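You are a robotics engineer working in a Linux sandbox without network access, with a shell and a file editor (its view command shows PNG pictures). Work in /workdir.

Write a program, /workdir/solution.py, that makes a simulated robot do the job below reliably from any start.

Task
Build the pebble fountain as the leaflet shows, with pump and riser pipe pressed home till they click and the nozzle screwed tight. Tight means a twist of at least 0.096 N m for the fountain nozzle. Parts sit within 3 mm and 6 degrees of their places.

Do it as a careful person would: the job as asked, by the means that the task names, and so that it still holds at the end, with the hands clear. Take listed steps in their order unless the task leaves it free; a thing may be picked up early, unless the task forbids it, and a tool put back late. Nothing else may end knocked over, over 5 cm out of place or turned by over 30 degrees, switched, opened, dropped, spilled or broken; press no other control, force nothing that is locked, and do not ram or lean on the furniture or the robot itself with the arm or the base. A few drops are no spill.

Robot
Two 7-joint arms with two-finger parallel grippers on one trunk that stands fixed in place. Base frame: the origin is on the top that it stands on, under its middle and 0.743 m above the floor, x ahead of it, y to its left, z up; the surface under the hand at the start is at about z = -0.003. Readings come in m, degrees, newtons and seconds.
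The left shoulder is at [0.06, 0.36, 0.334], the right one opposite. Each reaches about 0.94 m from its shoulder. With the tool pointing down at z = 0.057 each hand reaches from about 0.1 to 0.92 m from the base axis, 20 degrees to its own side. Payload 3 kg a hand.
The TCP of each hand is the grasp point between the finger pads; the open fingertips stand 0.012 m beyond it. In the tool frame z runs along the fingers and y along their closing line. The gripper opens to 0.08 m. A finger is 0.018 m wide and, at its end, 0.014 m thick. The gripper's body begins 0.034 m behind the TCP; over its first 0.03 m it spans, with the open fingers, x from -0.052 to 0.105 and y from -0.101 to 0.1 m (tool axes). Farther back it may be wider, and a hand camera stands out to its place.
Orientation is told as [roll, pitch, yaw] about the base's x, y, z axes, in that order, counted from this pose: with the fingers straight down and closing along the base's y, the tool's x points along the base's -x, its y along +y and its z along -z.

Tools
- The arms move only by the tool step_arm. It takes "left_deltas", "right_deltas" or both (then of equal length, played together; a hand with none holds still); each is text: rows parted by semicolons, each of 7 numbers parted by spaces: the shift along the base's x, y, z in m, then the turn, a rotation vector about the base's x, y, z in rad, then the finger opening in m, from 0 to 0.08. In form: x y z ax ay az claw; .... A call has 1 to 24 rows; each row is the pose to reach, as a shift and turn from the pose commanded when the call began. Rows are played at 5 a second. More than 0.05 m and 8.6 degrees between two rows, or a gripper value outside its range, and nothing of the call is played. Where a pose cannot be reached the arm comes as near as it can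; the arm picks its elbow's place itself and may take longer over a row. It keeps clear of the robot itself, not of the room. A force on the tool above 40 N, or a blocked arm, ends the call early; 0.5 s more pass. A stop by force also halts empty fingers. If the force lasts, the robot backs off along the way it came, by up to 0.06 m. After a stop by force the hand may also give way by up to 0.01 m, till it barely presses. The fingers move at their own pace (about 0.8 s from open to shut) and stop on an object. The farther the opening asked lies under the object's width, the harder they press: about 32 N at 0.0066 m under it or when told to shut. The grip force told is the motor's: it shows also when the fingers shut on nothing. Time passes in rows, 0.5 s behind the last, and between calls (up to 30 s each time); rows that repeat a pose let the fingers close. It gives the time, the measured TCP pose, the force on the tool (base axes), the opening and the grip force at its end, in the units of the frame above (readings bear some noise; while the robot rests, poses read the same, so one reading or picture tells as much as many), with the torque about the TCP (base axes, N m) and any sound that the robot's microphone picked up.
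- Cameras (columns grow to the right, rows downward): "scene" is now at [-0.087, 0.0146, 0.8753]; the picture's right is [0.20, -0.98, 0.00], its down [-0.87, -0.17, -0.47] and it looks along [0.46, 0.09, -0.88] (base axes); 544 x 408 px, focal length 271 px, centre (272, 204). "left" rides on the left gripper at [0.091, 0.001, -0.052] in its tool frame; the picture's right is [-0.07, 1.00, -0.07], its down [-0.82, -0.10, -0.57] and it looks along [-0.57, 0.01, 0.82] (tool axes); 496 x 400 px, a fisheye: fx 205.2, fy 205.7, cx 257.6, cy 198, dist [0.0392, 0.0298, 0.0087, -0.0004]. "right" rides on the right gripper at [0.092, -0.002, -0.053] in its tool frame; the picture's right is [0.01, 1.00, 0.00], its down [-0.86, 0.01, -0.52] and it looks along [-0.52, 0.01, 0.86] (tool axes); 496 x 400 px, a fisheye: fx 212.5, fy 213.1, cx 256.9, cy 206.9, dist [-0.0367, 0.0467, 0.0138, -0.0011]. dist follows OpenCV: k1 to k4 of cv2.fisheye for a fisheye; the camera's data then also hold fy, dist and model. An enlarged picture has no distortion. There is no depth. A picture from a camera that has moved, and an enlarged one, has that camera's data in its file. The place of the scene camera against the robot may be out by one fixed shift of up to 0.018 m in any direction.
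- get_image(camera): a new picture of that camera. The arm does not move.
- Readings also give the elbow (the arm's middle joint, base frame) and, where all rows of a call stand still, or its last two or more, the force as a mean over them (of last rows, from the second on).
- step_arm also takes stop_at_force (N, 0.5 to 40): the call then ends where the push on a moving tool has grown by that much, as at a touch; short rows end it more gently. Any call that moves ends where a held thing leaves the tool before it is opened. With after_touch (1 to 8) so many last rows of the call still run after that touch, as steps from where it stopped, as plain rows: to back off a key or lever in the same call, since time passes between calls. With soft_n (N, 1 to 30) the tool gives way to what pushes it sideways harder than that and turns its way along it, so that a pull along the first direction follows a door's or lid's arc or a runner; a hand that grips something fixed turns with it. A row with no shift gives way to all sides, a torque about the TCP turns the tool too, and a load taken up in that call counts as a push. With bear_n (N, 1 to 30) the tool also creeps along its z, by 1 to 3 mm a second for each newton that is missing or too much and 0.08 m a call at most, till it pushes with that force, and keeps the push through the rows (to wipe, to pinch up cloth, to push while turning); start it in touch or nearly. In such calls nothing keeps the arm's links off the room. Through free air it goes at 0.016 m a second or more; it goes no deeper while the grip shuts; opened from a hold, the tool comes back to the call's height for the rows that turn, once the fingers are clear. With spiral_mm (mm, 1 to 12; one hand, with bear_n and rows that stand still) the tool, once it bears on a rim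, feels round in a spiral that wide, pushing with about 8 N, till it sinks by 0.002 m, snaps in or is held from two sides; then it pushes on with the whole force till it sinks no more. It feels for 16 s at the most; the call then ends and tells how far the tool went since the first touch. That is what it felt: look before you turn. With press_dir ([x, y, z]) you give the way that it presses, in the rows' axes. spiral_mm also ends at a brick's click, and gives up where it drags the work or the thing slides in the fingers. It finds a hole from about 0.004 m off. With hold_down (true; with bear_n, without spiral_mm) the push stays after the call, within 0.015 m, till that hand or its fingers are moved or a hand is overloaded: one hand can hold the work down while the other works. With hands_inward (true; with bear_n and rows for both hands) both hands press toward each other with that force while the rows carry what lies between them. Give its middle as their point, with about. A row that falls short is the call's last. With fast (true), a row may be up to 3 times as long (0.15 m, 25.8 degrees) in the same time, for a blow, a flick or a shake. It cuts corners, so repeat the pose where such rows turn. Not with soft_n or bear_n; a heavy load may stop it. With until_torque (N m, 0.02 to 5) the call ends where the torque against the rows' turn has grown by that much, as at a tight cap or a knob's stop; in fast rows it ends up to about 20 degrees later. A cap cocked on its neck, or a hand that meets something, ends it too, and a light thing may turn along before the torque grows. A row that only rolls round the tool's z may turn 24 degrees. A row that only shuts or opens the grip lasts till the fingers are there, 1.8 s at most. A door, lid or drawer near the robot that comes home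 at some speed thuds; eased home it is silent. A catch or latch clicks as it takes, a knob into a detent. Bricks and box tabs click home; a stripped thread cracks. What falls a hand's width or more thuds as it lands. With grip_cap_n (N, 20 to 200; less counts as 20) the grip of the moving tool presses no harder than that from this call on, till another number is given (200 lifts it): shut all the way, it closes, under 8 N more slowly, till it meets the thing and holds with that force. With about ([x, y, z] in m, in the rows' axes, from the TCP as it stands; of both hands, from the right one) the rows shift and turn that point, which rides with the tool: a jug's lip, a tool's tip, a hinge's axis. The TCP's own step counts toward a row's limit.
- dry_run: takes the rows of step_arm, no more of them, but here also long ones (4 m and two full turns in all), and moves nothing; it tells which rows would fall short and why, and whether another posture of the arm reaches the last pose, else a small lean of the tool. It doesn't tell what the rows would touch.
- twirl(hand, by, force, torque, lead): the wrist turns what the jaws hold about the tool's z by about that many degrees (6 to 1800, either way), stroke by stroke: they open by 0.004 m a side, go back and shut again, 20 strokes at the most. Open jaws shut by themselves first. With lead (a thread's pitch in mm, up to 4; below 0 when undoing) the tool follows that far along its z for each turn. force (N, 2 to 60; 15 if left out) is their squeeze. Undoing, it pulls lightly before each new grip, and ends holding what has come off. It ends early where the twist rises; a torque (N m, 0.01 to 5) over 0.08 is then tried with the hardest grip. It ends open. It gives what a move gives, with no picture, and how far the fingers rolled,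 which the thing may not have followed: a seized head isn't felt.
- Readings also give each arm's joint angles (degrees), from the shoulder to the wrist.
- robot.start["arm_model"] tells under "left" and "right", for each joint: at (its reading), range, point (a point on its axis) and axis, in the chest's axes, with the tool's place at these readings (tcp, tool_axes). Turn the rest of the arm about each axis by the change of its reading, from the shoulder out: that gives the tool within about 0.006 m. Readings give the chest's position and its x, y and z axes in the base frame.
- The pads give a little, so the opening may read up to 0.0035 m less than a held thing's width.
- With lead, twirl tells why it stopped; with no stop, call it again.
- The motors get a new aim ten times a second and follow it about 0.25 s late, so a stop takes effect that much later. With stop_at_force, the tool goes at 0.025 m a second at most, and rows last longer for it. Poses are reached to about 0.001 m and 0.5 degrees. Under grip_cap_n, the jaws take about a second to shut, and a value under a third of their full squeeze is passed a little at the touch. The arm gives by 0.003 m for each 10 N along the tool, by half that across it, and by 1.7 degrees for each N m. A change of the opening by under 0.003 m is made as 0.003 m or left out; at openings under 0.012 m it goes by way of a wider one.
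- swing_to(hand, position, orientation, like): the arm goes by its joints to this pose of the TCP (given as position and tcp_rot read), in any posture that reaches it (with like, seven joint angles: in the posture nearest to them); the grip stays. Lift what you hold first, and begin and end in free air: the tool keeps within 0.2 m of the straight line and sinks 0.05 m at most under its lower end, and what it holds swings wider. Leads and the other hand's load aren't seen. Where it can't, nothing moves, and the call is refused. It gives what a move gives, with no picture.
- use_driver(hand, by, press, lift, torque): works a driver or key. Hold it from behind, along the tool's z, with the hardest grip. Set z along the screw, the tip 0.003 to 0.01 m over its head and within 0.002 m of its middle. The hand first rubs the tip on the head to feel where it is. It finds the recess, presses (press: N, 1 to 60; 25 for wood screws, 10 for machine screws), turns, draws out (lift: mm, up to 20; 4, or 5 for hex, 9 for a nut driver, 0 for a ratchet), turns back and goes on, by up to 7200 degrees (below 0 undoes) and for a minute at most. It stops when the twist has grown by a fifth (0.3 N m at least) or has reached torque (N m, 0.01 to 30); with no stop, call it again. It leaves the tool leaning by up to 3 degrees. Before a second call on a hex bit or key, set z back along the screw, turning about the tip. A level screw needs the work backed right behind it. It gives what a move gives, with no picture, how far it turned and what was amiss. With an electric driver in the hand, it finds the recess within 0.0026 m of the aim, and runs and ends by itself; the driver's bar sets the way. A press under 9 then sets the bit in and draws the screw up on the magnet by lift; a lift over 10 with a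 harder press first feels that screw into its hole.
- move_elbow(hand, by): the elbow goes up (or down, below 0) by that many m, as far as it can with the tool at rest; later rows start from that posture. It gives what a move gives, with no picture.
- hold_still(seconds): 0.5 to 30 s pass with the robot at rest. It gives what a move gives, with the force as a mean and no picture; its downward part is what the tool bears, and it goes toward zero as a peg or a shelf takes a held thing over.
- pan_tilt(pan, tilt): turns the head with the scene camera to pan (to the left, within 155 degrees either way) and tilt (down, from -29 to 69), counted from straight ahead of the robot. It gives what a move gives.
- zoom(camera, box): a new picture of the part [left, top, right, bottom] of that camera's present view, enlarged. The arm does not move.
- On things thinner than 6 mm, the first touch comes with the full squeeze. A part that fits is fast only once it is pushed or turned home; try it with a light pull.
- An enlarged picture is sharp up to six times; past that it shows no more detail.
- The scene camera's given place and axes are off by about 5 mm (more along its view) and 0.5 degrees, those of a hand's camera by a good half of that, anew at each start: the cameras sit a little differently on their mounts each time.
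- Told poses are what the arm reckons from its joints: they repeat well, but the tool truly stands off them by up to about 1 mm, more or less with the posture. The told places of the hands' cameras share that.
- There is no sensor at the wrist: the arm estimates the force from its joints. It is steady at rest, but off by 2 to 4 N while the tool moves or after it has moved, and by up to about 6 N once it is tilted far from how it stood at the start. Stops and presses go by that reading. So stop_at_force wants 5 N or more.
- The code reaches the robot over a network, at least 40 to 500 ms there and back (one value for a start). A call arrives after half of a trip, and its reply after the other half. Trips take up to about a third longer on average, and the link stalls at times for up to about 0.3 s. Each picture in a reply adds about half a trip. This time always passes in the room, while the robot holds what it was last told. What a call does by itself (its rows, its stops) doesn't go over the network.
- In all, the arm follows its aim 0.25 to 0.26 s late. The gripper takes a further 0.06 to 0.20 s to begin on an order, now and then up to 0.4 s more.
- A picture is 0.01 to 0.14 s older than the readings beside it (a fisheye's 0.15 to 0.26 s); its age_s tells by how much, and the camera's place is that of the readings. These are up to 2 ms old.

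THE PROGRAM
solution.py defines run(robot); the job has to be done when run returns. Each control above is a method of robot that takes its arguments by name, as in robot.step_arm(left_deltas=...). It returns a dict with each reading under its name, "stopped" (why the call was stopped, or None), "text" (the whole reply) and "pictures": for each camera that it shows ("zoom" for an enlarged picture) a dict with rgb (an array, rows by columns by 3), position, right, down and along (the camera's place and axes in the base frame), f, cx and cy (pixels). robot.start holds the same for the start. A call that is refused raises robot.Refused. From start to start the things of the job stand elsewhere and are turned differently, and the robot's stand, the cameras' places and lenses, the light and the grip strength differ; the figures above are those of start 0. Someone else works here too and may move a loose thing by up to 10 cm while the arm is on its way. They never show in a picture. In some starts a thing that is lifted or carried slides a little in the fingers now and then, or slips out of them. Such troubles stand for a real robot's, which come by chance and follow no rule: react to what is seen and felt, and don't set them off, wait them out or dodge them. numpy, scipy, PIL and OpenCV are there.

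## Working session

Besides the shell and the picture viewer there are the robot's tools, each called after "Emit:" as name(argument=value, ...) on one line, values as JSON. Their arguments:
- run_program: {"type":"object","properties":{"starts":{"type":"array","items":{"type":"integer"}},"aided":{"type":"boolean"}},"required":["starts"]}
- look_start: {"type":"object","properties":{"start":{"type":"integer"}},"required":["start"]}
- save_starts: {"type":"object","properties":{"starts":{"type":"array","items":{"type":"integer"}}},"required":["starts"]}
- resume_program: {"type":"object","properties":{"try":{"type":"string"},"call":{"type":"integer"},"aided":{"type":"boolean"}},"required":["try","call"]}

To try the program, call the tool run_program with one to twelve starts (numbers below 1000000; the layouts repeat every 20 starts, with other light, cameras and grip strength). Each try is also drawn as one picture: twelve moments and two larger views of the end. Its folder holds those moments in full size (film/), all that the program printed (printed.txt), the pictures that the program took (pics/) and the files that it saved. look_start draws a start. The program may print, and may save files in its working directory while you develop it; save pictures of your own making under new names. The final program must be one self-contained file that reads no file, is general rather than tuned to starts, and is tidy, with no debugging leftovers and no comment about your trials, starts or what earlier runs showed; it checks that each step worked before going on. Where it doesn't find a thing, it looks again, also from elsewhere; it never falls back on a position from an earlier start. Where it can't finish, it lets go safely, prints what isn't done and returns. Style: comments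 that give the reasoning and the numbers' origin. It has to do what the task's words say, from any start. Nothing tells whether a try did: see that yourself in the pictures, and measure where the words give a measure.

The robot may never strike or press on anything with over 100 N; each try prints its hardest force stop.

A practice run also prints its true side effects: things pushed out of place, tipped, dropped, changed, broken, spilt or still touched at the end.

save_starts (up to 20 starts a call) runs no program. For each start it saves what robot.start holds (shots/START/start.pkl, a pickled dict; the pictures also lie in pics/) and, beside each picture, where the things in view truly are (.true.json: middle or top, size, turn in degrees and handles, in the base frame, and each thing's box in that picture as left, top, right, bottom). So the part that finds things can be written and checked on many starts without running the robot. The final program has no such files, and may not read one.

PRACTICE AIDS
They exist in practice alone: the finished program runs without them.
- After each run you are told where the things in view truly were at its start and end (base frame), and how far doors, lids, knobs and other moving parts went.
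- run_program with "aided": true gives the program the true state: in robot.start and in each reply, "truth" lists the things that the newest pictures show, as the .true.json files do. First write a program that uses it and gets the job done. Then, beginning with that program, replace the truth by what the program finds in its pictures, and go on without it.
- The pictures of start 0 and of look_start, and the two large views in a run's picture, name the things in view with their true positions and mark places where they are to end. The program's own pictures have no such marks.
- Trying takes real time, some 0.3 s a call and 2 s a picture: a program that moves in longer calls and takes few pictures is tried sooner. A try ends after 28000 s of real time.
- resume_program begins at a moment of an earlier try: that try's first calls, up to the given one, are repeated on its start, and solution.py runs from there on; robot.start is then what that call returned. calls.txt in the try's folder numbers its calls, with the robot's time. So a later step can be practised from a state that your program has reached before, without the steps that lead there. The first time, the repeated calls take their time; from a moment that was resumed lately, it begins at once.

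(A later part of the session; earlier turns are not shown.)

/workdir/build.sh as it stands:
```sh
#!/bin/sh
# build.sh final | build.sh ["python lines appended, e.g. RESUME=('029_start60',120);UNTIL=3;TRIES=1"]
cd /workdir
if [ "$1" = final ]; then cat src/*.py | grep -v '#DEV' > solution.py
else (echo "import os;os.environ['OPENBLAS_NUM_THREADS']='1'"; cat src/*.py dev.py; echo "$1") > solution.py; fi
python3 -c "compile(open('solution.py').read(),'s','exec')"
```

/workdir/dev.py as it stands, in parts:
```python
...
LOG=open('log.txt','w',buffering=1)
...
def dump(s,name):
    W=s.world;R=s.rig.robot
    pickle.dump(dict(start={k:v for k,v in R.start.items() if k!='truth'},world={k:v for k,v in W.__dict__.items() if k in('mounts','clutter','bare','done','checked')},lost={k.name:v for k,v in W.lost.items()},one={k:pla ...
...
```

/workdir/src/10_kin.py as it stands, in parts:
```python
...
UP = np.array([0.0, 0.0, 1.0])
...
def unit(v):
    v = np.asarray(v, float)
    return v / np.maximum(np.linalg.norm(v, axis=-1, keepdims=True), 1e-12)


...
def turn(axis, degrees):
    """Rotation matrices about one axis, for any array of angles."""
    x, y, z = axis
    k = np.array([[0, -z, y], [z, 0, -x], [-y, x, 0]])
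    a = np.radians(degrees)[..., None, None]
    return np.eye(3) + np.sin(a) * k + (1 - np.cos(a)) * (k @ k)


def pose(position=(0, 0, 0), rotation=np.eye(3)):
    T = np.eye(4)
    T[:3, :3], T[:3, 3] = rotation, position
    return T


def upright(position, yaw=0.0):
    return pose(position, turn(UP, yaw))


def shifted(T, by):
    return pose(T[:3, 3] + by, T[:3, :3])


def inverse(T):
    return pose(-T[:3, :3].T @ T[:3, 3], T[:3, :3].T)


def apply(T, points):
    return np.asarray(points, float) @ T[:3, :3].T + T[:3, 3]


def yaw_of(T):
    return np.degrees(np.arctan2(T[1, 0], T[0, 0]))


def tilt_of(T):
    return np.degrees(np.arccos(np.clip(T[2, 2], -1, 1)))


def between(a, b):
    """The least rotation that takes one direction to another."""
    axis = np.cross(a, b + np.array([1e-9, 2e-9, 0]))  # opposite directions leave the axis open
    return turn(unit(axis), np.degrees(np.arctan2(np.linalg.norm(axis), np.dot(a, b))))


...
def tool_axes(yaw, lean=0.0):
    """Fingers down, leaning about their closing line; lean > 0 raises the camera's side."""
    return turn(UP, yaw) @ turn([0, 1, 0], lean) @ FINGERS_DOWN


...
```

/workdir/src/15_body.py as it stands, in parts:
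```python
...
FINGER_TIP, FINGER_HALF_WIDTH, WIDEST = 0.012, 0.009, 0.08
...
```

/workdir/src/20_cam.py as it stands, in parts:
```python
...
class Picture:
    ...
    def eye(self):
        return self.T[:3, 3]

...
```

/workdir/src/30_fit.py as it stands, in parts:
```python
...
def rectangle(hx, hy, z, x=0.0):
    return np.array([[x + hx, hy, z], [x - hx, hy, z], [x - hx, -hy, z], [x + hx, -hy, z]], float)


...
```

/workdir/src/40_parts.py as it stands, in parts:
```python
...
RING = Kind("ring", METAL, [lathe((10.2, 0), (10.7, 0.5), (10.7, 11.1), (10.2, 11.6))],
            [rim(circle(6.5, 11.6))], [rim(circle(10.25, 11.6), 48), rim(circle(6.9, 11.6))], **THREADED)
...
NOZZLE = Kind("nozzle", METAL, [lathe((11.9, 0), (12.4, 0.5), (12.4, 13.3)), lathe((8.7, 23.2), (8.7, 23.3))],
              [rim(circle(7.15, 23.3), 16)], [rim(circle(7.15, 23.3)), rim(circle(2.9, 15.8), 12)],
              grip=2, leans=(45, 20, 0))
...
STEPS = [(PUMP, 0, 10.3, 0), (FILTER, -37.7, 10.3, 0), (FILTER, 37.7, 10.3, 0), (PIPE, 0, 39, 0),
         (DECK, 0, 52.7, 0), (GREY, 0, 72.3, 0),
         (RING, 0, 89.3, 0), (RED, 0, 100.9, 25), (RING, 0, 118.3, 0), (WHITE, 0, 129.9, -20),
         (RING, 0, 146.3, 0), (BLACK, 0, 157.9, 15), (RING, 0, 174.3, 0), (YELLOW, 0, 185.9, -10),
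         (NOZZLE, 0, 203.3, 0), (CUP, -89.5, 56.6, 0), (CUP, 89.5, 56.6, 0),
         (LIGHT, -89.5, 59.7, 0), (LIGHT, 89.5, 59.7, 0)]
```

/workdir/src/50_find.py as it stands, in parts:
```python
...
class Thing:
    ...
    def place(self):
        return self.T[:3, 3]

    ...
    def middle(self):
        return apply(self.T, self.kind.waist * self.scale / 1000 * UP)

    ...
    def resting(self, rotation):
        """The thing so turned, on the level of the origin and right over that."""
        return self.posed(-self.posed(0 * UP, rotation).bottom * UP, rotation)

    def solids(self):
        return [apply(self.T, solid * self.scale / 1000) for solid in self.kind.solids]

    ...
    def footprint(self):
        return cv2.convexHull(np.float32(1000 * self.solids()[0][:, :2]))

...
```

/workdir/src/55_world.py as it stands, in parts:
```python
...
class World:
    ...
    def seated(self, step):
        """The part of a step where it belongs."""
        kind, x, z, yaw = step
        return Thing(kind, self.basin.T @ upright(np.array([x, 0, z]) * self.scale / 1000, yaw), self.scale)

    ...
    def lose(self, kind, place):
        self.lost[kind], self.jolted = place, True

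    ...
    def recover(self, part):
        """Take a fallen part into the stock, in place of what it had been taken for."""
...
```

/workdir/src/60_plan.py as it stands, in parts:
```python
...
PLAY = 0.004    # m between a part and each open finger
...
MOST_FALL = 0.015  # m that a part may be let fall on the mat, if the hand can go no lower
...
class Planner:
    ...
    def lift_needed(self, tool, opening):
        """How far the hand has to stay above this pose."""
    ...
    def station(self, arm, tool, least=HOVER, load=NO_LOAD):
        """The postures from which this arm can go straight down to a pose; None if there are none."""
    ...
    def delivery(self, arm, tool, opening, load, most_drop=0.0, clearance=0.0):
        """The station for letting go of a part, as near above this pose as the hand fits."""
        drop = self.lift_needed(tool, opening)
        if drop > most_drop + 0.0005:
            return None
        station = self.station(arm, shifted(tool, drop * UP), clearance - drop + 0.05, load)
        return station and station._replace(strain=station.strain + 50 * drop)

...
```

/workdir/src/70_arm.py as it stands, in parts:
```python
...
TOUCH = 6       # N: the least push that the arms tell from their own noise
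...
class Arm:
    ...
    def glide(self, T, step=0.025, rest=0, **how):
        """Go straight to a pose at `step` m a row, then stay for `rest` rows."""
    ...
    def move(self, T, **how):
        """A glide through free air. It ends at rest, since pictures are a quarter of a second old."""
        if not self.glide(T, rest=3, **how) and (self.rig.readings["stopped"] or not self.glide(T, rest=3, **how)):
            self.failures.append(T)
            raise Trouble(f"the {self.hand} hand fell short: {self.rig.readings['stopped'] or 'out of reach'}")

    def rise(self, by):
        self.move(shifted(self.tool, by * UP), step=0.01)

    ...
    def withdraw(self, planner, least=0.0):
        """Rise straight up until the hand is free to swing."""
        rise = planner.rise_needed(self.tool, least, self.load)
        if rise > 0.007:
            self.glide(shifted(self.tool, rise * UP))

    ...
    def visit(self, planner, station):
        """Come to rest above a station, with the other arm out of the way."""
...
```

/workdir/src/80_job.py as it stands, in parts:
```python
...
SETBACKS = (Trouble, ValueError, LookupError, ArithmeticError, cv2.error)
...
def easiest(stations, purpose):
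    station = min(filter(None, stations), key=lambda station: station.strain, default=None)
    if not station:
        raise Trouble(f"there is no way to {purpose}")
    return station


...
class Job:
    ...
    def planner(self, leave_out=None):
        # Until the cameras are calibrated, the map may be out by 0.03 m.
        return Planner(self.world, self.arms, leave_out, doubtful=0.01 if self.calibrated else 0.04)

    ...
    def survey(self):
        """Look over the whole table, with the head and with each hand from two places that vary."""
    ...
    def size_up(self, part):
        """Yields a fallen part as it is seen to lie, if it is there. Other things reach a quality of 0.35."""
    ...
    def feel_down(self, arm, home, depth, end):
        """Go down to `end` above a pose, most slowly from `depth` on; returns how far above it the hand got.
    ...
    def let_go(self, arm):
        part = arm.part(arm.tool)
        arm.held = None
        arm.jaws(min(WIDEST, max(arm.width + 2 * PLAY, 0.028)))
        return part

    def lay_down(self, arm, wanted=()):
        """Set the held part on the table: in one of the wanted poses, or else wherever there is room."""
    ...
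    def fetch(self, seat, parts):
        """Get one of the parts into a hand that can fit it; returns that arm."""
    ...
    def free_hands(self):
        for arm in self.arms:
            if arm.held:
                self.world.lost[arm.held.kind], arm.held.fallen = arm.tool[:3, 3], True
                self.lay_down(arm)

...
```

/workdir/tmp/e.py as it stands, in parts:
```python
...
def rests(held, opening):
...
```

View /workdir/runs/075_start230/film.png

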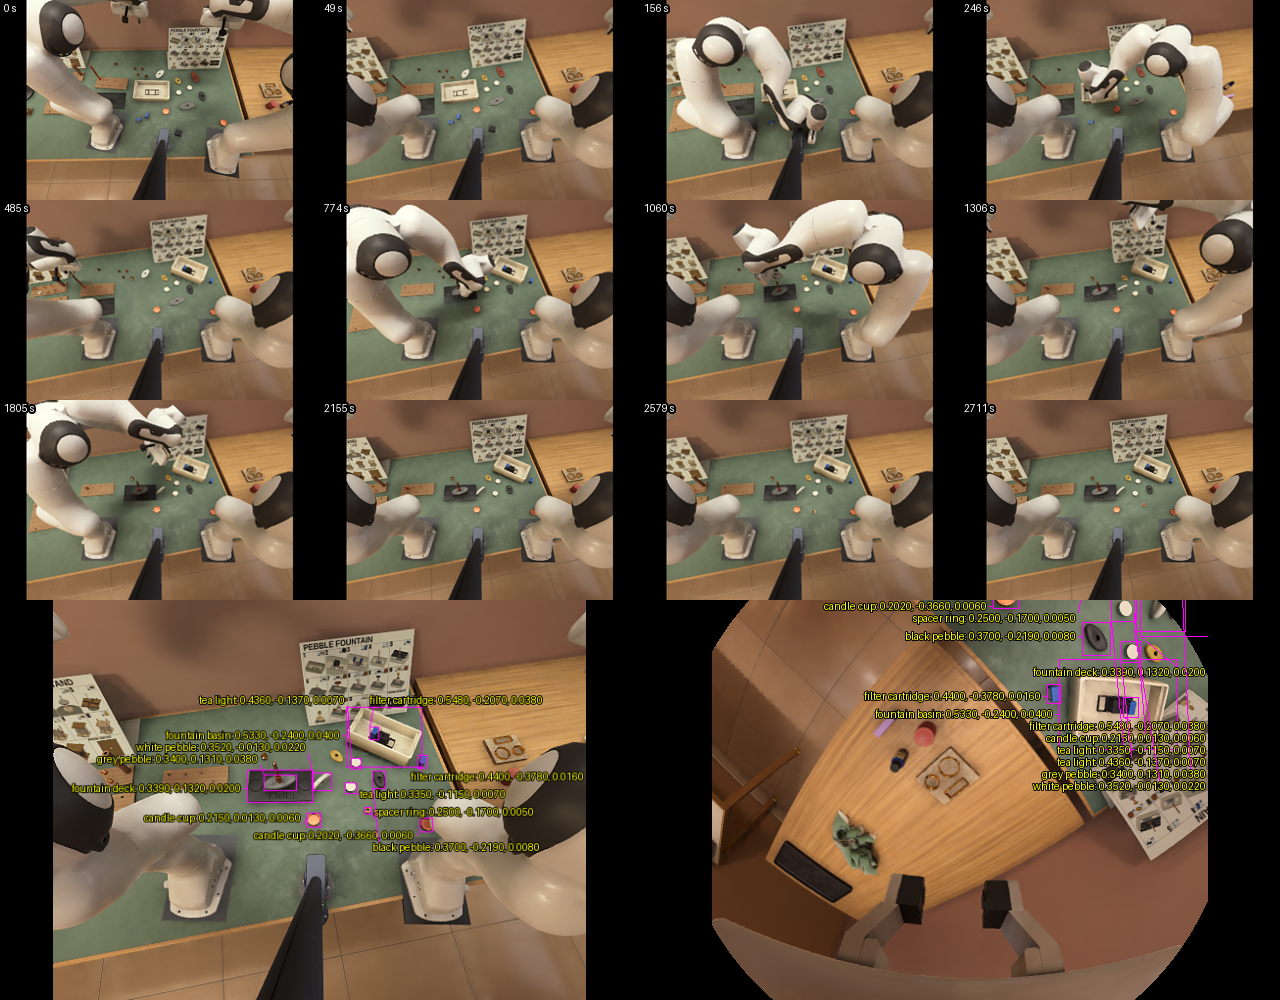

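```bash
cd /workdir && cp final_v3.py solution.py; head -5 runs/075_start230/calls.txt; wc -l runs/075_start230/calls.txt; grep -n "STOP" runs/075_start230/log.txt | cut -c1-220 | head -20; ls runs/075_start230/pics | head -6; head -12 runs/075_start230/log.txt | cut -c1-200
```

```text
1 1.4 s step_arm
2 2.8 s step_arm
3 4.8 s swing_to
4 7.2 s swing_to
5 8.5 s pan_tilt
1677 runs/075_start230/calls.txt
76:1414 2307 feel_down<lay_down<free_hands l [ 212.7 -111.8   18.7] F [0.5, -2.3, 1.3] w 0.0192 30.0 STOP stopped in row 2 (left hand): the force on the tool changed by as much 
139:1500 2438 feel_down<lay_down<free_hands r [ 260.6 -177.3   17.5] F [2.2, -2.0, -1.1] w 0.0196 29.9 STOP stopped in row 8 (right hand): the force on the tool changed by as muc 
201:1585 2569 feel_down<lay_down<free_hands r [200.5 -97.   16.1] F [0.9, -1.5, 0.2] w 0.0196 29.4 STOP stopped in row 8 (right hand): the force on the tool changed by as muc 
265:1672 2701 feel_down<lay_down<free_hands r [ 250.9 -166.9   16.4] F [0.9, -1.2, 0.3] w 0.0196 29.7 STOP stopped in row 1 (right hand): the force on the tool changed by as muc 
1384_scene.json
1384_scene.png
1385_zoom.json
1385_zoom.png
1386_zoom.json
1386_zoom.png
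80 2153 j2<_run_code<_run_module_as_main r [ 358.5 -568.1  481.5] F [0.5, 0.8, -0.3] w 0.0444 0.0  
1314 2155 survey<_run_code<_run_module_as_main r [ 358.5 -568.1  481.5] F [0.6, 0.8, -0.2] w 0.0444 0.1  
1324 2160 swing_to<travel<visit<look_at<survey r [ 392.9 -594.4  402.5] F [1.4, -1.0, 0.7] w 0.0444 0.1  
1325 2162 move<visit<look_at r [ 393.8 -594.4  402.4] F [0.7, -1.0, 0.2] w 0.0801 0.1  
1328 2166 swing_to<travel<visit<look_at<survey r [ 436.3 -175.   402.9] F [1.0, -2.5, -0.9] w 0.0801 0.0  
1329 2167 move<visit<look_at r [ 436.4 -175.1  402.8] F [0.9, -2.4, -0.9] w 0.0801 0.1  
1332 2170 swing_to<travel<park<visit<look_at<survey r [ 357.4 -569.   482.8] F [1.4, 0.6, -2.0] w 0.0801 0.0  
1333 2174 swing_to<travel<visit<look_at<survey l [475.8 129.9 407.3] F [0.4, -1.9, 0.8] w 0.0418 0.1  
1334 2175 move<visit<look_at l [476.8 131.8 408.1] F [0.4, -1.6, 1.1] w 0.0799 0.0  
1337 2178 swing_to<travel<visit<look_at<survey l [205.4 113.2 407.2] F [1.0, -1.8, -0.4] w 0.0799 0.0  
1338 2179 move<visit<look_at l [205.6 112.3 407.9] F [1.2, -1.4, -0.3] w 0.0799 0.0  
1341 2182 swing_to<travel<visit<look_at<survey l [439.6 186.7 407.8] F [0.8, -2.6, 1.9] w 0.0799 0.0  
```

```bash
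cd /workdir && cat > wall.py <<'EOF'
UNTIL=12;ROUNDS=4
def scatter(s):
    W=s.world;rng=np.random.default_rng(int(1e7*abs(W.basin.place[0])));res=[]
    seat=lambda k:W.seated(next(x for x in STEPS[W.done:] if x[0] is k))
    for r in range(ROUNDS):
        k=(RING,NOZZLE)[r%2]
        try:
            arm=s.fetch(seat(k),[t for t in W.loose if t.kind is k]);pl=s.planner();arm.withdraw(pl);c=[];op=arm.width+2*PLAY
            for _ in range(1500):
                side=rng.choice([1,-1]);ax=turn(UP,rng.uniform(0,360))[:,0]
                t=Thing(k,np.eye(4),W.scale,1.,True).resting(between(UP,ax)@turn(UP,rng.uniform(0,360)))
                ext=(-side*np.concatenate(t.solids())@W.basin.T[:3,1]).max()
                t.T=shifted(t.T,apply(W.basin.T,[rng.uniform(-.09,.09),side*(.0735*W.scale+ext),0]))
                tool=t.T@inverse(arm.held.T);lean=180-tilt_of(tool)
                if lean>75: continue
                if lean>50:
                    R=turn(unit(np.cross(tool[:3,2],-UP)),lean-50);tool=pose(t.middle+.002*UP,R)@pose(-t.middle)@tool
                st=pl.delivery(arm,tool,op,arm.load,.03)
                if st and st.strain<8: c.append((st.tool[2,3]-tool[2,3],st))
                if len(c)>5: break
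            st=min(c,key=first)[1];arm.visit(pl,st);arm.move(shifted(st.tool,.045*UP));s.feel_down(arm,st.tool,.006,0);p=s.let_go(arm);arm.rise(.06);W.lose(k,p.middle)
        except SETBACKS as e: print('!! pre',k.name,e if isinstance(e,Trouble) else 'CRASH '+traceback.format_exc()[-600:],file=LOG)
        stale=True;ok=False;how=''
        for tries in range(4):
            try:
                if stale: s.free_hands();dump(s,'u');s.survey();stale=False
                dump(s,'s');parts=[t for t in W.loose if t.kind is k and t.fallen]
                if parts and not how: how='%.0fmm,t%.0f'%(-cv2.pointPolygonTest(W.basin.footprint(),tuple(1000*parts[0].middle[:2]),True),tilt_of(parts[0].T))
                print('== step wall',W.done,k.name,how,'call',s.rig.robot.n,file=LOG)
                s.lay_down(s.fetch(seat(k),parts));p=W.loose[-1];p.fallen=False;W.lost.pop(k,None);ok=True;break
            except SETBACKS as e: print('!!',e if isinstance(e,Trouble) else 'CRASH '+traceback.format_exc()[-600:],file=LOG);stale=True
        if not ok: W.lost.pop(k,None)
        res.append('%s(%s):%s/%d'%(k.name[:6],how,ok,tries));print('  in RESULT',res[-1],file=LOG)
    print(*res)
EOF
./build.sh "$(cat wall.py)" && echo built
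```

```text
built
```

Emit:
run_program(starts=[207,208,210,213])

```text
start 207: the program ran to its end; ended at 2121 s after 1255 calls; force stops 0; side effects: none; picture: runs/076_start207/film.png
truly, at the start (base frame, m): fountain basin middle [0.375, 0.102, 0.027], turned -88.0 degrees; filter cartridge middle [0.526, 0.213, 0.012], turned 159.0 degrees; filter cartridge middle [0.506, 0.118, 0.012], turned 140.0 degrees; fountain deck middle [0.347, 0.456, 0.005], turned -88.0 degrees; candle cup middle [0.405, -0.194, 0.002], turned -96.0 degrees; tea light middle [0.257, 0.036, 0.003], turned -87.0 degrees; candle cup middle [0.39, -0.315, 0.002], turned 94.0 degrees; tea light middle [0.299, -0.344, 0.003], turned 63.0 degrees; grey pebble middle [0.099, -0.174, 0.004], turned 128.0 degrees; spacer ring middle [0.579, 0.112, 0.001], turned -95.0 degrees; red pebble middle [0.26, -0.136, 0.004], turned -143.0 degrees; spacer ring middle [0.521, 0.028, 0.001], turned -33.0 degrees; white pebble middle [0.22, -0.254, 0.004], turned 45.0 degrees; spacer ring middle [0.499, 0.534, 0.001], turned -146.0 degrees; black pebble middle [0.107, -0.072, 0.004], turned 51.0 degrees; spacer ring middle [0.471, 0.493, 0.011], turned -158.0 degrees
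truly, at the end (base frame, m): fountain basin middle [0.375, 0.102, 0.027], turned -88.0 degrees; fountain deck middle [0.375, 0.103, 0.059], turned -88.0 degrees; candle cup middle [0.405, -0.194, 0.002], turned -96.0 degrees; tea light middle [0.257, 0.036, 0.003], turned -87.0 degrees; candle cup middle [0.39, -0.315, 0.002], turned 94.0 degrees; tea light middle [0.299, -0.344, 0.003], turned 63.0 degrees; grey pebble middle [0.375, 0.101, 0.078], turned -85.0 degrees; red pebble middle [0.376, 0.101, 0.108], turned -63.0 degrees; spacer ring middle [0.28, -0.15, 0.001], turned -12.0 degrees; yellow pebble middle [0.508, -0.096, 0.003], turned 56.0 degrees; fountain nozzle middle [0.19, -0.07, 0.007], turned 180.0 degrees
the pump slipped out of the fingers
the filter slipped out of the fingers
the fingers did not close on the deck
no deck is to be seen
ring(258mm,t0):True/0 nozzle(121mm,t0):True/0 ring(111mm,t0):True/0 nozzle(121mm,t0):True/0
steps 12 calls 1255 real 1981 cpu 372 MB 417

start 208: the program ran to its end; ended at 2281 s after 1222 calls; force stops 0; side effects: none; picture: runs/076_start208/film.png
truly, at the start (base frame, m): fountain basin middle [0.41, 0.115, 0.026], turned -106.0 degrees; filter cartridge middle [0.271, -0.083, 0.011], turned 108.0 degrees; filter cartridge middle [0.187, 0.28, 0.011], turned 65.0 degrees; fountain deck middle [0.238, 0.52, 0.004], turned 81.0 degrees; candle cup middle [0.417, -0.08, 0.0], turned 173.0 degrees; tea light middle [0.405, -0.207, 0.002], turned -169.0 degrees; candle cup middle [0.497, -0.12, 0.0], turned 26.0 degrees; tea light middle [0.385, -0.326, 0.002], turned 112.0 degrees; grey pebble middle [0.286, -0.274, 0.003], turned -109.0 degrees; spacer ring middle [0.349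, 0.296, 0.0], turned -160.0 degrees; red pebble middle [0.533, 0.067, 0.003], turned 38.0 degrees; spacer ring middle [0.466, 0.46, 0.01], turned -32.0 degrees; white pebble middle [0.094, 0.094, 0.002], turned 51.0 degrees; spacer ring middle [0.734, 0.317, 0.0], turned 177.0 degrees; black pebble middle [0.183, -0.246, 0.002], turned -162.0 degrees; spacer ring middle [0.636, 0.248, 0.0], turned -50.0 degrees
truly, at the end (base frame, m): fountain basin middle [0.409, 0.115, 0.026], turned -106.0 degrees; filter cartridge middle [0.399, 0.077, 0.021], turned 75.0 degrees; fountain deck middle [0.409, 0.115, 0.057], turned 74.0 degrees; candle cup middle [0.417, -0.08, 0.0], turned 173.0 degrees; tea light middle [0.405, -0.207, 0.002], turned -169.0 degrees; candle cup middle [0.497, -0.12, 0.0], turned 26.0 degrees; tea light middle [0.385, -0.326, 0.002], turned 112.0 degrees; grey pebble middle [0.409, 0.113, 0.076], turned -106.0 degrees; red pebble middle [0.409, 0.114, 0.106], turned -80.0 degrees; spacer ring middle [0.409, 0.115, 0.091], turned -91.0 degrees; white pebble middle [0.408, 0.116, 0.135], turned -125.0 degrees; black pebble middle [0.409, 0.116, 0.164], turned -90.0 degrees; yellow pebble middle [0.13, -0.06, 0.002], turned 166.0 degrees; riser pipe middle [0.409, 0.115, 0.122], turned 50.0 degrees; fountain nozzle middle [0.199, 0.08, 0.006], turned -159.0 degrees
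the fingers met something beside the grey pebble
no red pebble can be reached
the ring slipped out of the fingers
ring(88mm,t0):True/0 nozzle(217mm,t0):True/0 ring(107mm,t0):True/0 nozzle(197mm,t0):True/0
steps 12 calls 1222 real 1967 cpu 296 MB 419

start 210: the program ran to its end; ended at 1728 s after 1050 calls; force stops 0; side effects: none; picture: runs/076_start210/film.png
truly, at the start (base frame, m): fountain basin middle [0.336, 0.132, 0.03], turned -81.0 degrees; filter cartridge middle [0.123, 0.173, 0.016], turned 19.0 degrees; filter cartridge middle [0.16, 0.128, 0.016], turned -107.0 degrees; fountain deck middle [0.225, 0.415, 0.009], turned 100.0 degrees; candle cup middle [0.215, 0.013, 0.006], turned 102.0 degrees; tea light middle [0.367, -0.055, 0.007], turned -116.0 degrees; candle cup middle [0.202, -0.366, 0.006], turned -124.0 degrees; tea light middle [0.42, -0.127, 0.007], turned -107.0 degrees; grey pebble middle [0.279, -0.126, 0.008], turned -67.0 degrees; spacer ring middle [0.522, 0.305, 0.005], turned -61.0 degrees; red pebble middle [0.521, -0.16, 0.008], turned 25.0 degrees; spacer ring middle [0.538, 0.466, 0.005], turned -64.0 degrees; white pebble middle [0.502, 0.106, 0.008], turned 152.0 degrees; spacer ring middle [0.526, 0.248, 0.005], turned -88.0 degrees; black pebble middle [0.369, -0.221, 0.008], turned 16.0 degrees; spacer ring middle [0.47, 0.268, 0.005], turned 87.0 degrees
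truly, at the end (base frame, m): fountain basin middle [0.336, 0.132, 0.03], turned -81.0 degrees; fountain deck middle [0.336, 0.132, 0.06], turned 99.0 degrees; candle cup middle [0.215, 0.013, 0.006], turned 102.0 degrees; candle cup middle [0.202, -0.366, 0.006], turned -124.0 degrees; tea light middle [0.42, -0.127, 0.007], turned -107.0 degrees; grey pebble middle [0.336, 0.131, 0.077], turned -81.0 degrees; red pebble middle [0.337, 0.131, 0.105], turned -56.0 degrees; white pebble middle [0.335, 0.132, 0.133], turned -101.0 degrees; black pebble middle [0.335, 0.133, 0.16], turned -66.0 degrees; yellow pebble middle [0.463, -0.039, 0.007], turned 39.0 degrees; riser pipe middle [0.336, 0.132, 0.121], turned 31.0 degrees; fountain nozzle middle [0.25, -0.117, 0.011], turned 92.0 degrees; fountain leaflet middle [0.689, -0.128, 0.127], turned -78.0 degrees; centre column middle [0.391, 0.69, 0.067], turned 101.0 degrees
the fingers did not close on the ring
ring(131mm,t0):True/0 nozzle(276mm,t0):True/0 ring(131mm,t0):True/0 nozzle(224mm,t0):True/0
steps 12 calls 1050 real 1555 cpu 202 MB 414

start 213: the program ran to its end; ended at 1926 s after 1135 calls; force stops 0; side effects: none; picture: runs/076_start213/film.png
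truly, at the start (base frame, m): fountain basin middle [0.337, 0.098, 0.027], turned -79.0 degrees; filter cartridge middle [0.14, 0.057, 0.012], turned -32.0 degrees; filter cartridge middle [0.223, 0.096, 0.012], turned 128.0 degrees; fountain deck middle [0.222, 0.373, 0.005], turned -85.0 degrees; candle cup middle [0.431, -0.154, 0.001], turned -94.0 degrees; tea light middle [0.486, 0.02, 0.003], turned 30.0 degrees; candle cup middle [0.455, -0.094, 0.001], turned -103.0 degrees; tea light middle [0.501, -0.279, 0.003], turned 105.0 degrees; grey pebble middle [0.169, -0.198, 0.004], turned 103.0 degrees; spacer ring middle [0.04, 0.227, 0.001], turned 7.0 degrees; red pebble middle [0.317, -0.095, 0.004], turned 8.0 degrees; spacer ring middle [0.462, 0.136, 0.001], turned 6.0 degrees; white pebble middle [0.386, -0.295, 0.003], turned 103.0 degrees; spacer ring middle [0.556, 0.337, 0.001], turned -141.0 degrees; black pebble middle [0.278, -0.191, 0.003], turned -105.0 degrees; spacer ring middle [0.636, 0.277, 0.001], turned 1.0 degrees
truly, at the end (base frame, m): fountain basin middle [0.337, 0.098, 0.027], turned -79.0 degrees; fountain deck middle [0.337, 0.098, 0.059], turned 102.0 degrees; candle cup middle [0.431, -0.154, 0.001], turned -94.0 degrees; tea light middle [0.486, 0.02, 0.003], turned 30.0 degrees; candle cup middle [0.455, -0.094, 0.001], turned -103.0 degrees; tea light middle [0.501, -0.279, 0.003], turned 105.0 degrees; grey pebble middle [0.338, 0.096, 0.077], turned -79.0 degrees; spacer ring middle [0.459, -0.39, 0.001], turned -45.0 degrees; red pebble middle [0.337, 0.097, 0.107], turned -54.0 degrees; white pebble middle [0.336, 0.098, 0.137], turned -99.0 degrees; black pebble middle [0.335, 0.099, 0.165], turned -63.0 degrees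; yellow pebble middle [0.333, -0.334, 0.003], turned 148.0 degrees; riser pipe middle [0.337, 0.098, 0.124], turned 27.0 degrees; fountain nozzle middle [0.51, 0.19, 0.007], turned -111.0 degrees; fountain parts board middle [0.421, 0.411, 0.005], turned -73.0 degrees; fountain leaflet middle [0.684, -0.112, 0.131], turned -81.0 degrees
the right hand fell short: out of reach
ring(95mm,t0):True/0 nozzle(237mm,t0):True/0 ring(185mm,t0):True/0 nozzle(249mm,t0):True/1
steps 12 calls 1135 real 1718 cpu 259 MB 413
```

```bash
cd /workdir && cp final_v3.py solution.py; for s in 207 208 210 213; do echo == $s; grep -A6 '^!!' runs/076_start$s/log.txt | grep -E '^!!|Error' | cut -c1-160; done; cat lib.py | head -40; grep -n "^RING\|^NOZZLE" -A3 src/40_parts.py
```

```text
== 207
!! the pump slipped out of the fingers
!! the filter slipped out of the fingers
!! the fingers did not close on the deck
!! no deck is to be seen
!! pre ring CRASH Traceback (most recent call last):
ValueError: min() iterable argument is empty
!! pre nozzle CRASH Traceback (most recent call last):
ValueError: min() iterable argument is empty
!! pre ring CRASH Traceback (most recent call last):
ValueError: min() iterable argument is empty
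!! pre nozzle CRASH Traceback (most recent call last):
ValueError: min() iterable argument is empty
== 208
!! the fingers met something beside the grey pebble
!! no red pebble can be reached
!! the ring slipped out of the fingers
!! pre ring CRASH Traceback (most recent call last):
ValueError: min() iterable argument is empty
!! pre nozzle CRASH Traceback (most recent call last):
ValueError: min() iterable argument is empty
!! pre ring CRASH Traceback (most recent call last):
ValueError: min() iterable argument is empty
!! pre nozzle CRASH Traceback (most recent call last):
ValueError: min() iterable argument is empty
== 210
!! the fingers did not close on the ring
!! pre ring CRASH Traceback (most recent call last):
ValueError: min() iterable argument is empty
!! pre nozzle CRASH Traceback (most recent call last):
ValueError: min() iterable argument is empty
!! pre ring CRASH Traceback (most recent call last):
ValueError: min() iterable argument is empty
!! pre nozzle CRASH Traceback (most recent call last):
ValueError: min() iterable argument is empty
== 213
!! the right hand fell short: out of reach
!! pre ring CRASH Traceback (most recent call last):
ValueError: min() iterable argument is empty
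!! pre nozzle CRASH Traceback (most recent call last):
ValueError: min() iterable argument is empty
!! pre ring CRASH Traceback (most recent call last):
ValueError: min() iterable argument is empty
!! pre nozzle CRASH Traceback (most recent call last):
ValueError: min() iterable argument is empty
!! the nozzle slipped out of the fingers
import glob,pickle,time,sys
for f in sorted(glob.glob('src/*.py')): exec(compile(open(f).read(),f,'exec'))
from mont import mont
LOG=open('/dev/null','w')
np.set_printoptions(suppress=True,precision=2,linewidth=200)
SURV=sorted(glob.glob('runs/02[78]_start*/survey.pkl'))
STARTS=[int(f[14:16]) for f in SURV]
def surv(s): return pickle.load(open([f for f in SURV if f'start{s}/' in f][0],'rb'))
def survpics(S):
    K={h:Kinematics(S['start'],h) for h in HANDS};out=[]
    for cam,key,d,L in S['pics']:
        sc=cubes(POST_BALLS[:-1])
        for h in HANDS:
            T,u,f=arm_balls(K[h],L[h+'_joint angles'])
            sc+=cubes(np.r_[u[0],f[0],stand_balls(K[h].shoulder)])+[T[0]@B for B in PALM+fingers(.08)]
        p=Picture(d,None,np.eye(4),sc,key!='zoom');p.camera=cam;out.append(p)
    return out
def drawon(pic,things,gamma=.7,label=True):
    im=(255*(pic.rgb[:,:,::-1]/255.)**gamma).astype(np.uint8)
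    for t in things:
        P,_=model_edges(t.kind.shape if hasattr(t,'kind') else t.shape,t.T,t.scale,pic)
        U=pic.project(P)[pic.shows(P)]
        for u in U: cv2.circle(im,tuple((u*16).round().astype(int)),14,(255,0,255),-1,cv2.LINE_AA,4)
        if len(U) and label and hasattr(t,'kind'): cv2.putText(im,'%s %.2f'%(t.kind.name[:3],t.quality),tuple(U.max(0).astype(int)),0,.4,(0,255,255),1)
    return im
NAMES={'fountain basin':BASIN,'filter cartridge':FILTER,'candle cup':CUP,'white pebble':WHITE,'grey pebble':GREY,'fountain deck':DECK,'black pebble':BLACK,'red pebble':RED,'tea light':LIGHT,'spacer ring':RING,'fountain pump':PUMP,'yellow pebble':YELLOW}
def markall(P,W):
    I=[i for i,p in enumerate(P) if p.whole]
    for a,b in zip(I,I[1:]+[len(P)]): W.mark_ground('x',P[a:b],True)
    return P
def trueworld(s):
    S=surv(s);P=survpics(S);tr=S['truth'][0]
    markall(P,World())
    W=World();W.basin=Thing(BASIN,upright([*tr['centre'][:2],tr['foot_top_z'][0]],tr['yaw']),tr['size'][0]/.251)
    W.basin.T=upright(W.basin.place,-90+wrap(yaw_of(W.basin.T)+90,180));W.line_up_scene(P[:9])
    for p in P: p.remount(W.mounts[p.camera]);p.screens+=W.basin.boxes()
    return S,P,W
exec(open('learn.py').read())

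KINDS={k.name:k for k in {s[0] for s in STEPS}}
79:RING = Kind("ring", METAL, [lathe((10.2, 0), (10.7, 0.5), (10.7, 11.1), (10.2, 11.6))],
80-            [rim(circle(6.5, 11.6))], [rim(circle(10.25, 11.6), 48), rim(circle(6.9, 11.6))], **THREADED)
81:RING.shape[0] = only(RING.shape[0], lambda x, y, z: z < 10)  # the top face outshines the chamfer round it
82:NOZZLE = Kind("nozzle", METAL, [lathe((11.9, 0), (12.4, 0.5), (12.4, 13.3)), lathe((8.7, 23.2), (8.7, 23.3))],
83-              [rim(circle(7.15, 23.3), 16)], [rim(circle(7.15, 23.3)), rim(circle(2.9, 15.8), 12)],
84-              grip=2, leans=(45, 20, 0))
85:NOZZLE_PITCH = 1.25
86-BESIDE_STACK = (45, 30, 15, -20)
87-CUP = Kind("cup", METAL, [lathe((22.3, 0), (22.3, 12.7))], [rim(circle(19.5, 12.7))],
88-           [rim(circle(22.3, 12.7), 32, 1), rim(circle(19.95, 12.7), 48), rim(circle(19.95, 3.1), 24, -1)],
```

```bash
cd /workdir && python3 - <<'EOF'
s=open('wall.py').read()
a=s.index("            arm=s.fetch(seat(k),[t for t in W.loose if t.kind is k]);pl=")
b=s.index("        except SETBACKS as e: print('!! pre'")
new='''            arm=s.fetch(seat(k),[t for t in W.loose if t.kind is k]);op=arm.width+2*PLAY
            rs=list(rests(arm.held,op));rest=max(rs,key=lambda t:tilt_of(t.T)) if rng.random()<.75 else rs[0]
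            wanted=[upright(apply(W.basin.T,[rng.uniform(-.09,.09),rng.choice([1,-1])*.108,0]),rng.uniform(0,360))@rest.T for _ in range(300)]
            pl=s.planner();wanted=[T for T in wanted if min(np.linalg.norm(t.place-T[:3,3])-t.kind.radius/1000 for t in W.loose)>.05]
            wanted=list(islice((T for T in wanted if (lambda st:st and st.strain<6)(pl.delivery(arm,T@inverse(arm.held.T),op,arm.load,MOST_FALL))),1))
            s.lay_down(arm,wanted);p=W.loose[-1];p.fallen=True;W.lose(k,p.middle)
            p=[W.recover(x) for x in s.size_up(p)][0];pl=s.planner(p)
            y=apply(inverse(W.basin.T),p.middle)[1];n=np.sign(y)*W.basin.T[:3,1];c=(np.concatenate(p.solids())-p.middle)@n
            spot=np.r_[p.middle[:2],W.table+.004]+(c.max()+.012)*n;by=-(abs(y)+c.min()-.0727*W.scale+.012-.001)*n
            c=[]
            for lean in (45,52,60):
                for yaw in (yaw_of(W.basin.T)+90,yaw_of(W.basin.T)-90):
                    tool=pose(spot,tool_axes(yaw,lean))
                    if tool[:3,2]@n>0: continue
                    tip=apply(tool,rectangle(FINGER_HALF_WIDTH,0,FINGER_TIP))-spot;tool=shifted(tool,-(tip@n).min()*n-tip[:,2].min()*UP)
                    if max(pl.lift_needed(shifted(tool,x*by),0) for x in(0,.5,1))<.002: c+=[pl.station(a,tool) for a in s.arms]
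            st=easiest(c,'push');arm=st.arm;arm.opening=0;arm.visit(pl,st);s.feel_down(arm,st.tool,.006,0)
            arm.glide(shifted(arm.tool,by),.002,stop_at_force=TOUCH);arm.glide(shifted(arm.tool,.01*n));arm.rise(.05);W.lose(k,p.middle+by)
'''
open('wall.py','w').write((s[:a]+new+s[b:]).replace('UNTIL=12','UNTIL=0'))
EOF
./build.sh "$(cat wall.py)" && echo built
```

```text
built
```

Emit:
run_program(starts=[207,208,210])

```text
start 207: the program ran to its end; ended at 1244 s after 718 calls; force stops 0; side effects: none; picture: runs/077_start207/film.png
truly, at the start (base frame, m): fountain basin middle [0.375, 0.102, 0.027], turned -88.0 degrees; filter cartridge middle [0.526, 0.213, 0.012], turned 159.0 degrees; filter cartridge middle [0.506, 0.118, 0.012], turned 140.0 degrees; fountain deck middle [0.347, 0.456, 0.005], turned -88.0 degrees; candle cup middle [0.405, -0.194, 0.002], turned -96.0 degrees; tea light middle [0.257, 0.036, 0.003], turned -87.0 degrees; candle cup middle [0.39, -0.315, 0.002], turned 94.0 degrees; tea light middle [0.299, -0.344, 0.003], turned 63.0 degrees; grey pebble middle [0.099, -0.174, 0.004], turned 128.0 degrees; spacer ring middle [0.579, 0.112, 0.001], turned -95.0 degrees; red pebble middle [0.26, -0.136, 0.004], turned -143.0 degrees; spacer ring middle [0.521, 0.028, 0.001], turned -33.0 degrees; white pebble middle [0.22, -0.254, 0.004], turned 45.0 degrees; spacer ring middle [0.499, 0.534, 0.001], turned -146.0 degrees; black pebble middle [0.107, -0.072, 0.004], turned 51.0 degrees; spacer ring middle [0.471, 0.493, 0.011], turned -158.0 degrees
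truly, at the end (base frame, m): fountain basin middle [0.375, 0.102, 0.027], turned -88.0 degrees; filter cartridge middle [0.526, 0.213, 0.012], turned 159.0 degrees; filter cartridge middle [0.506, 0.118, 0.012], turned 140.0 degrees; fountain deck middle [0.347, 0.456, 0.005], turned -88.0 degrees; candle cup middle [0.405, -0.194, 0.002], turned -96.0 degrees; tea light middle [0.257, 0.036, 0.003], turned -87.0 degrees; candle cup middle [0.39, -0.315, 0.002], turned 94.0 degrees; tea light middle [0.299, -0.344, 0.003], turned 63.0 degrees; grey pebble middle [0.099, -0.174, 0.004], turned 128.0 degrees; spacer ring middle [0.21, -0.041, 0.001], turned 40.0 degrees; red pebble middle [0.26, -0.136, 0.004], turned -143.0 degrees; spacer ring middle [0.521, 0.028, 0.001], turned -33.0 degrees; white pebble middle [0.22, -0.254, 0.004], turned 45.0 degrees; spacer ring middle [0.499, 0.534, 0.001], turned -146.0 degrees; black pebble middle [0.107, -0.072, 0.004], turned 51.0 degrees; spacer ring middle [0.471, 0.493, 0.011], turned -158.0 degrees
ring(29mm,t0):True/0 nozzle(40mm,t90):True/1 ring(27mm,t0):True/0 nozzle(34mm,t0):True/0
steps 0 calls 718 real 1111 cpu 295 MB 432

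start 208: the program ran to its end; ended at 1488 s after 769 calls; force stops 0; side effects: none; picture: runs/077_start208/film.png
truly, at the start (base frame, m): fountain basin middle [0.41, 0.115, 0.026], turned -106.0 degrees; filter cartridge middle [0.271, -0.083, 0.011], turned 108.0 degrees; filter cartridge middle [0.187, 0.28, 0.011], turned 65.0 degrees; fountain deck middle [0.238, 0.52, 0.004], turned 81.0 degrees; candle cup middle [0.417, -0.08, 0.0], turned 173.0 degrees; tea light middle [0.405, -0.207, 0.002], turned -169.0 degrees; candle cup middle [0.497, -0.12, 0.0], turned 26.0 degrees; tea light middle [0.385, -0.326, 0.002], turned 112.0 degrees; grey pebble middle [0.286, -0.274, 0.003], turned -109.0 degrees; spacer ring middle [0.349, 0.296, 0.0], turned -160.0 degrees; red pebble middle [0.533, 0.067, 0.003], turned 38.0 degrees; spacer ring middle [0.466, 0.46, 0.01], turned -32.0 degrees; white pebble middle [0.094, 0.094, 0.002], turned 51.0 degrees; spacer ring middle [0.734, 0.317, 0.0], turned 177.0 degrees; black pebble middle [0.183, -0.246, 0.002], turned -162.0 degrees; spacer ring middle [0.636, 0.248, 0.0], turned -50.0 degrees
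truly, at the end (base frame, m): fountain basin middle [0.41, 0.115, 0.026], turned -106.0 degrees; filter cartridge middle [0.271, -0.083, 0.011], turned 108.0 degrees; filter cartridge middle [0.187, 0.28, 0.011], turned 65.0 degrees; fountain deck middle [0.238, 0.52, 0.004], turned 81.0 degrees; candle cup middle [0.417, -0.08, 0.0], turned 173.0 degrees; tea light middle [0.405, -0.207, 0.002], turned -169.0 degrees; candle cup middle [0.497, -0.12, 0.0], turned 26.0 degrees; tea light middle [0.385, -0.326, 0.002], turned 112.0 degrees; grey pebble middle [0.286, -0.274, 0.003], turned -109.0 degrees; red pebble middle [0.533, 0.067, 0.003], turned 38.0 degrees; spacer ring middle [0.339, -0.14, 0.0], turned -99.0 degrees; white pebble middle [0.094, 0.094, 0.002], turned 51.0 degrees; spacer ring middle [0.734, 0.317, 0.0], turned 177.0 degrees; black pebble middle [0.183, -0.246, 0.002], turned -162.0 degrees; yellow pebble middle [0.13, -0.06, 0.002], turned 166.0 degrees; fountain pump middle [0.21, 0.062, 0.014], turned -105.0 degrees
ring(25mm,t0):True/0 nozzle(21mm,t107):True/0 ring(21mm,t3):True/0 nozzle(42mm,t91):True/0
steps 0 calls 769 real 1220 cpu 260 MB 431

start 210: the program ran to its end; ended at 1668 s after 984 calls; force stops 0; side effects: none; picture: runs/077_start210/film.png
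truly, at the start (base frame, m): fountain basin middle [0.336, 0.132, 0.03], turned -81.0 degrees; filter cartridge middle [0.123, 0.173, 0.016], turned 19.0 degrees; filter cartridge middle [0.16, 0.128, 0.016], turned -107.0 degrees; fountain deck middle [0.225, 0.415, 0.009], turned 100.0 degrees; candle cup middle [0.215, 0.013, 0.006], turned 102.0 degrees; tea light middle [0.367, -0.055, 0.007], turned -116.0 degrees; candle cup middle [0.202, -0.366, 0.006], turned -124.0 degrees; tea light middle [0.42, -0.127, 0.007], turned -107.0 degrees; grey pebble middle [0.279, -0.126, 0.008], turned -67.0 degrees; spacer ring middle [0.522, 0.305, 0.005], turned -61.0 degrees; red pebble middle [0.521, -0.16, 0.008], turned 25.0 degrees; spacer ring middle [0.538, 0.466, 0.005], turned -64.0 degrees; white pebble middle [0.502, 0.106, 0.008], turned 152.0 degrees; spacer ring middle [0.526, 0.248, 0.005], turned -88.0 degrees; black pebble middle [0.369, -0.221, 0.008], turned 16.0 degrees; spacer ring middle [0.47, 0.268, 0.005], turned 87.0 degrees
truly, at the end (base frame, m): fountain basin middle [0.336, 0.132, 0.03], turned -81.0 degrees; filter cartridge middle [0.123, 0.173, 0.016], turned 19.0 degrees; filter cartridge middle [0.16, 0.128, 0.016], turned -107.0 degrees; fountain deck middle [0.225, 0.415, 0.009], turned 100.0 degrees; candle cup middle [0.215, 0.013, 0.006], turned 102.0 degrees; tea light middle [0.367, -0.055, 0.007], turned -116.0 degrees; candle cup middle [0.202, -0.366, 0.006], turned -124.0 degrees; tea light middle [0.42, -0.127, 0.007], turned -107.0 degrees; grey pebble middle [0.279, -0.126, 0.008], turned -67.0 degrees; red pebble middle [0.521, -0.16, 0.008], turned 25.0 degrees; white pebble middle [0.502, 0.106, 0.008], turned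 152.0 degrees; black pebble middle [0.369, -0.221, 0.008], turned 16.0 degrees; yellow pebble middle [0.463, -0.039, 0.007], turned 39.0 degrees; fountain pump middle [0.084, -0.087, 0.019], turned 80.0 degrees; riser pipe middle [0.377, 0.536, 0.093], turned 95.0 degrees; fountain nozzle middle [0.491, -0.31, 0.011], turned -94.0 degrees
ring(59mm,t0):True/0 nozzle(70mm,t178):True/0 ring(27mm,t0):True/0 nozzle(37mm,t179):True/1
steps 0 calls 984 real 1411 cpu 340 MB 438
```

```bash
cd /workdir && cp final_v3.py solution.py; for s in 207 208 210; do echo == $s; grep -A6 '^!!' runs/077_start$s/log.txt | grep -E '^!!|Error' | cut -c1-160; done; grep -n "^BASIN = " -A6 src/40_parts.py; grep -n "def footprint" -A5 src/40_parts.py
```

```text
== 207
!! pre ring there is no way to push
!! pre nozzle there is no way to push
!! the nozzle did not stay where it was put
!! pre ring there is no way to push
!! pre nozzle there is no way to push
== 208
!! pre ring there is no way to push
!! pre nozzle the nozzle slipped out of the fingers
!! pre ring there is no way to push
!! pre nozzle there is no way to push
== 210
!! pre ring there is no way to push
!! pre nozzle there is no way to push
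!! pre ring there is no way to push
!! pre nozzle there is no way to push
!! the fingers did not close on the nozzle
54:BASIN = Kind("basin", METAL, [rounded_box(125.8, 72.7, 3.6, 62.4, 9.9, 3.9)], period=180)
55-BASIN_SCALES = (0.94, 0.98, 1.02, 1.06)
56-BASIN_FLOOR = 9.9
57-# The room inside it: down to the ledges at its ends, to its floor, and to the frames on that.
58-HOLLOWS = [rectangle(115, 62, 52.7), rectangle(105, 62, BASIN_FLOOR), rectangle(54, 24, 17.8)]
59-WALLS = [box(x, y, (10, 62)) for s in (1, -1)
60-         for x, y in (((119 * s, 125 * s), (-72, 72)), ((-125, 125), (66 * s, 72 * s)))]
```

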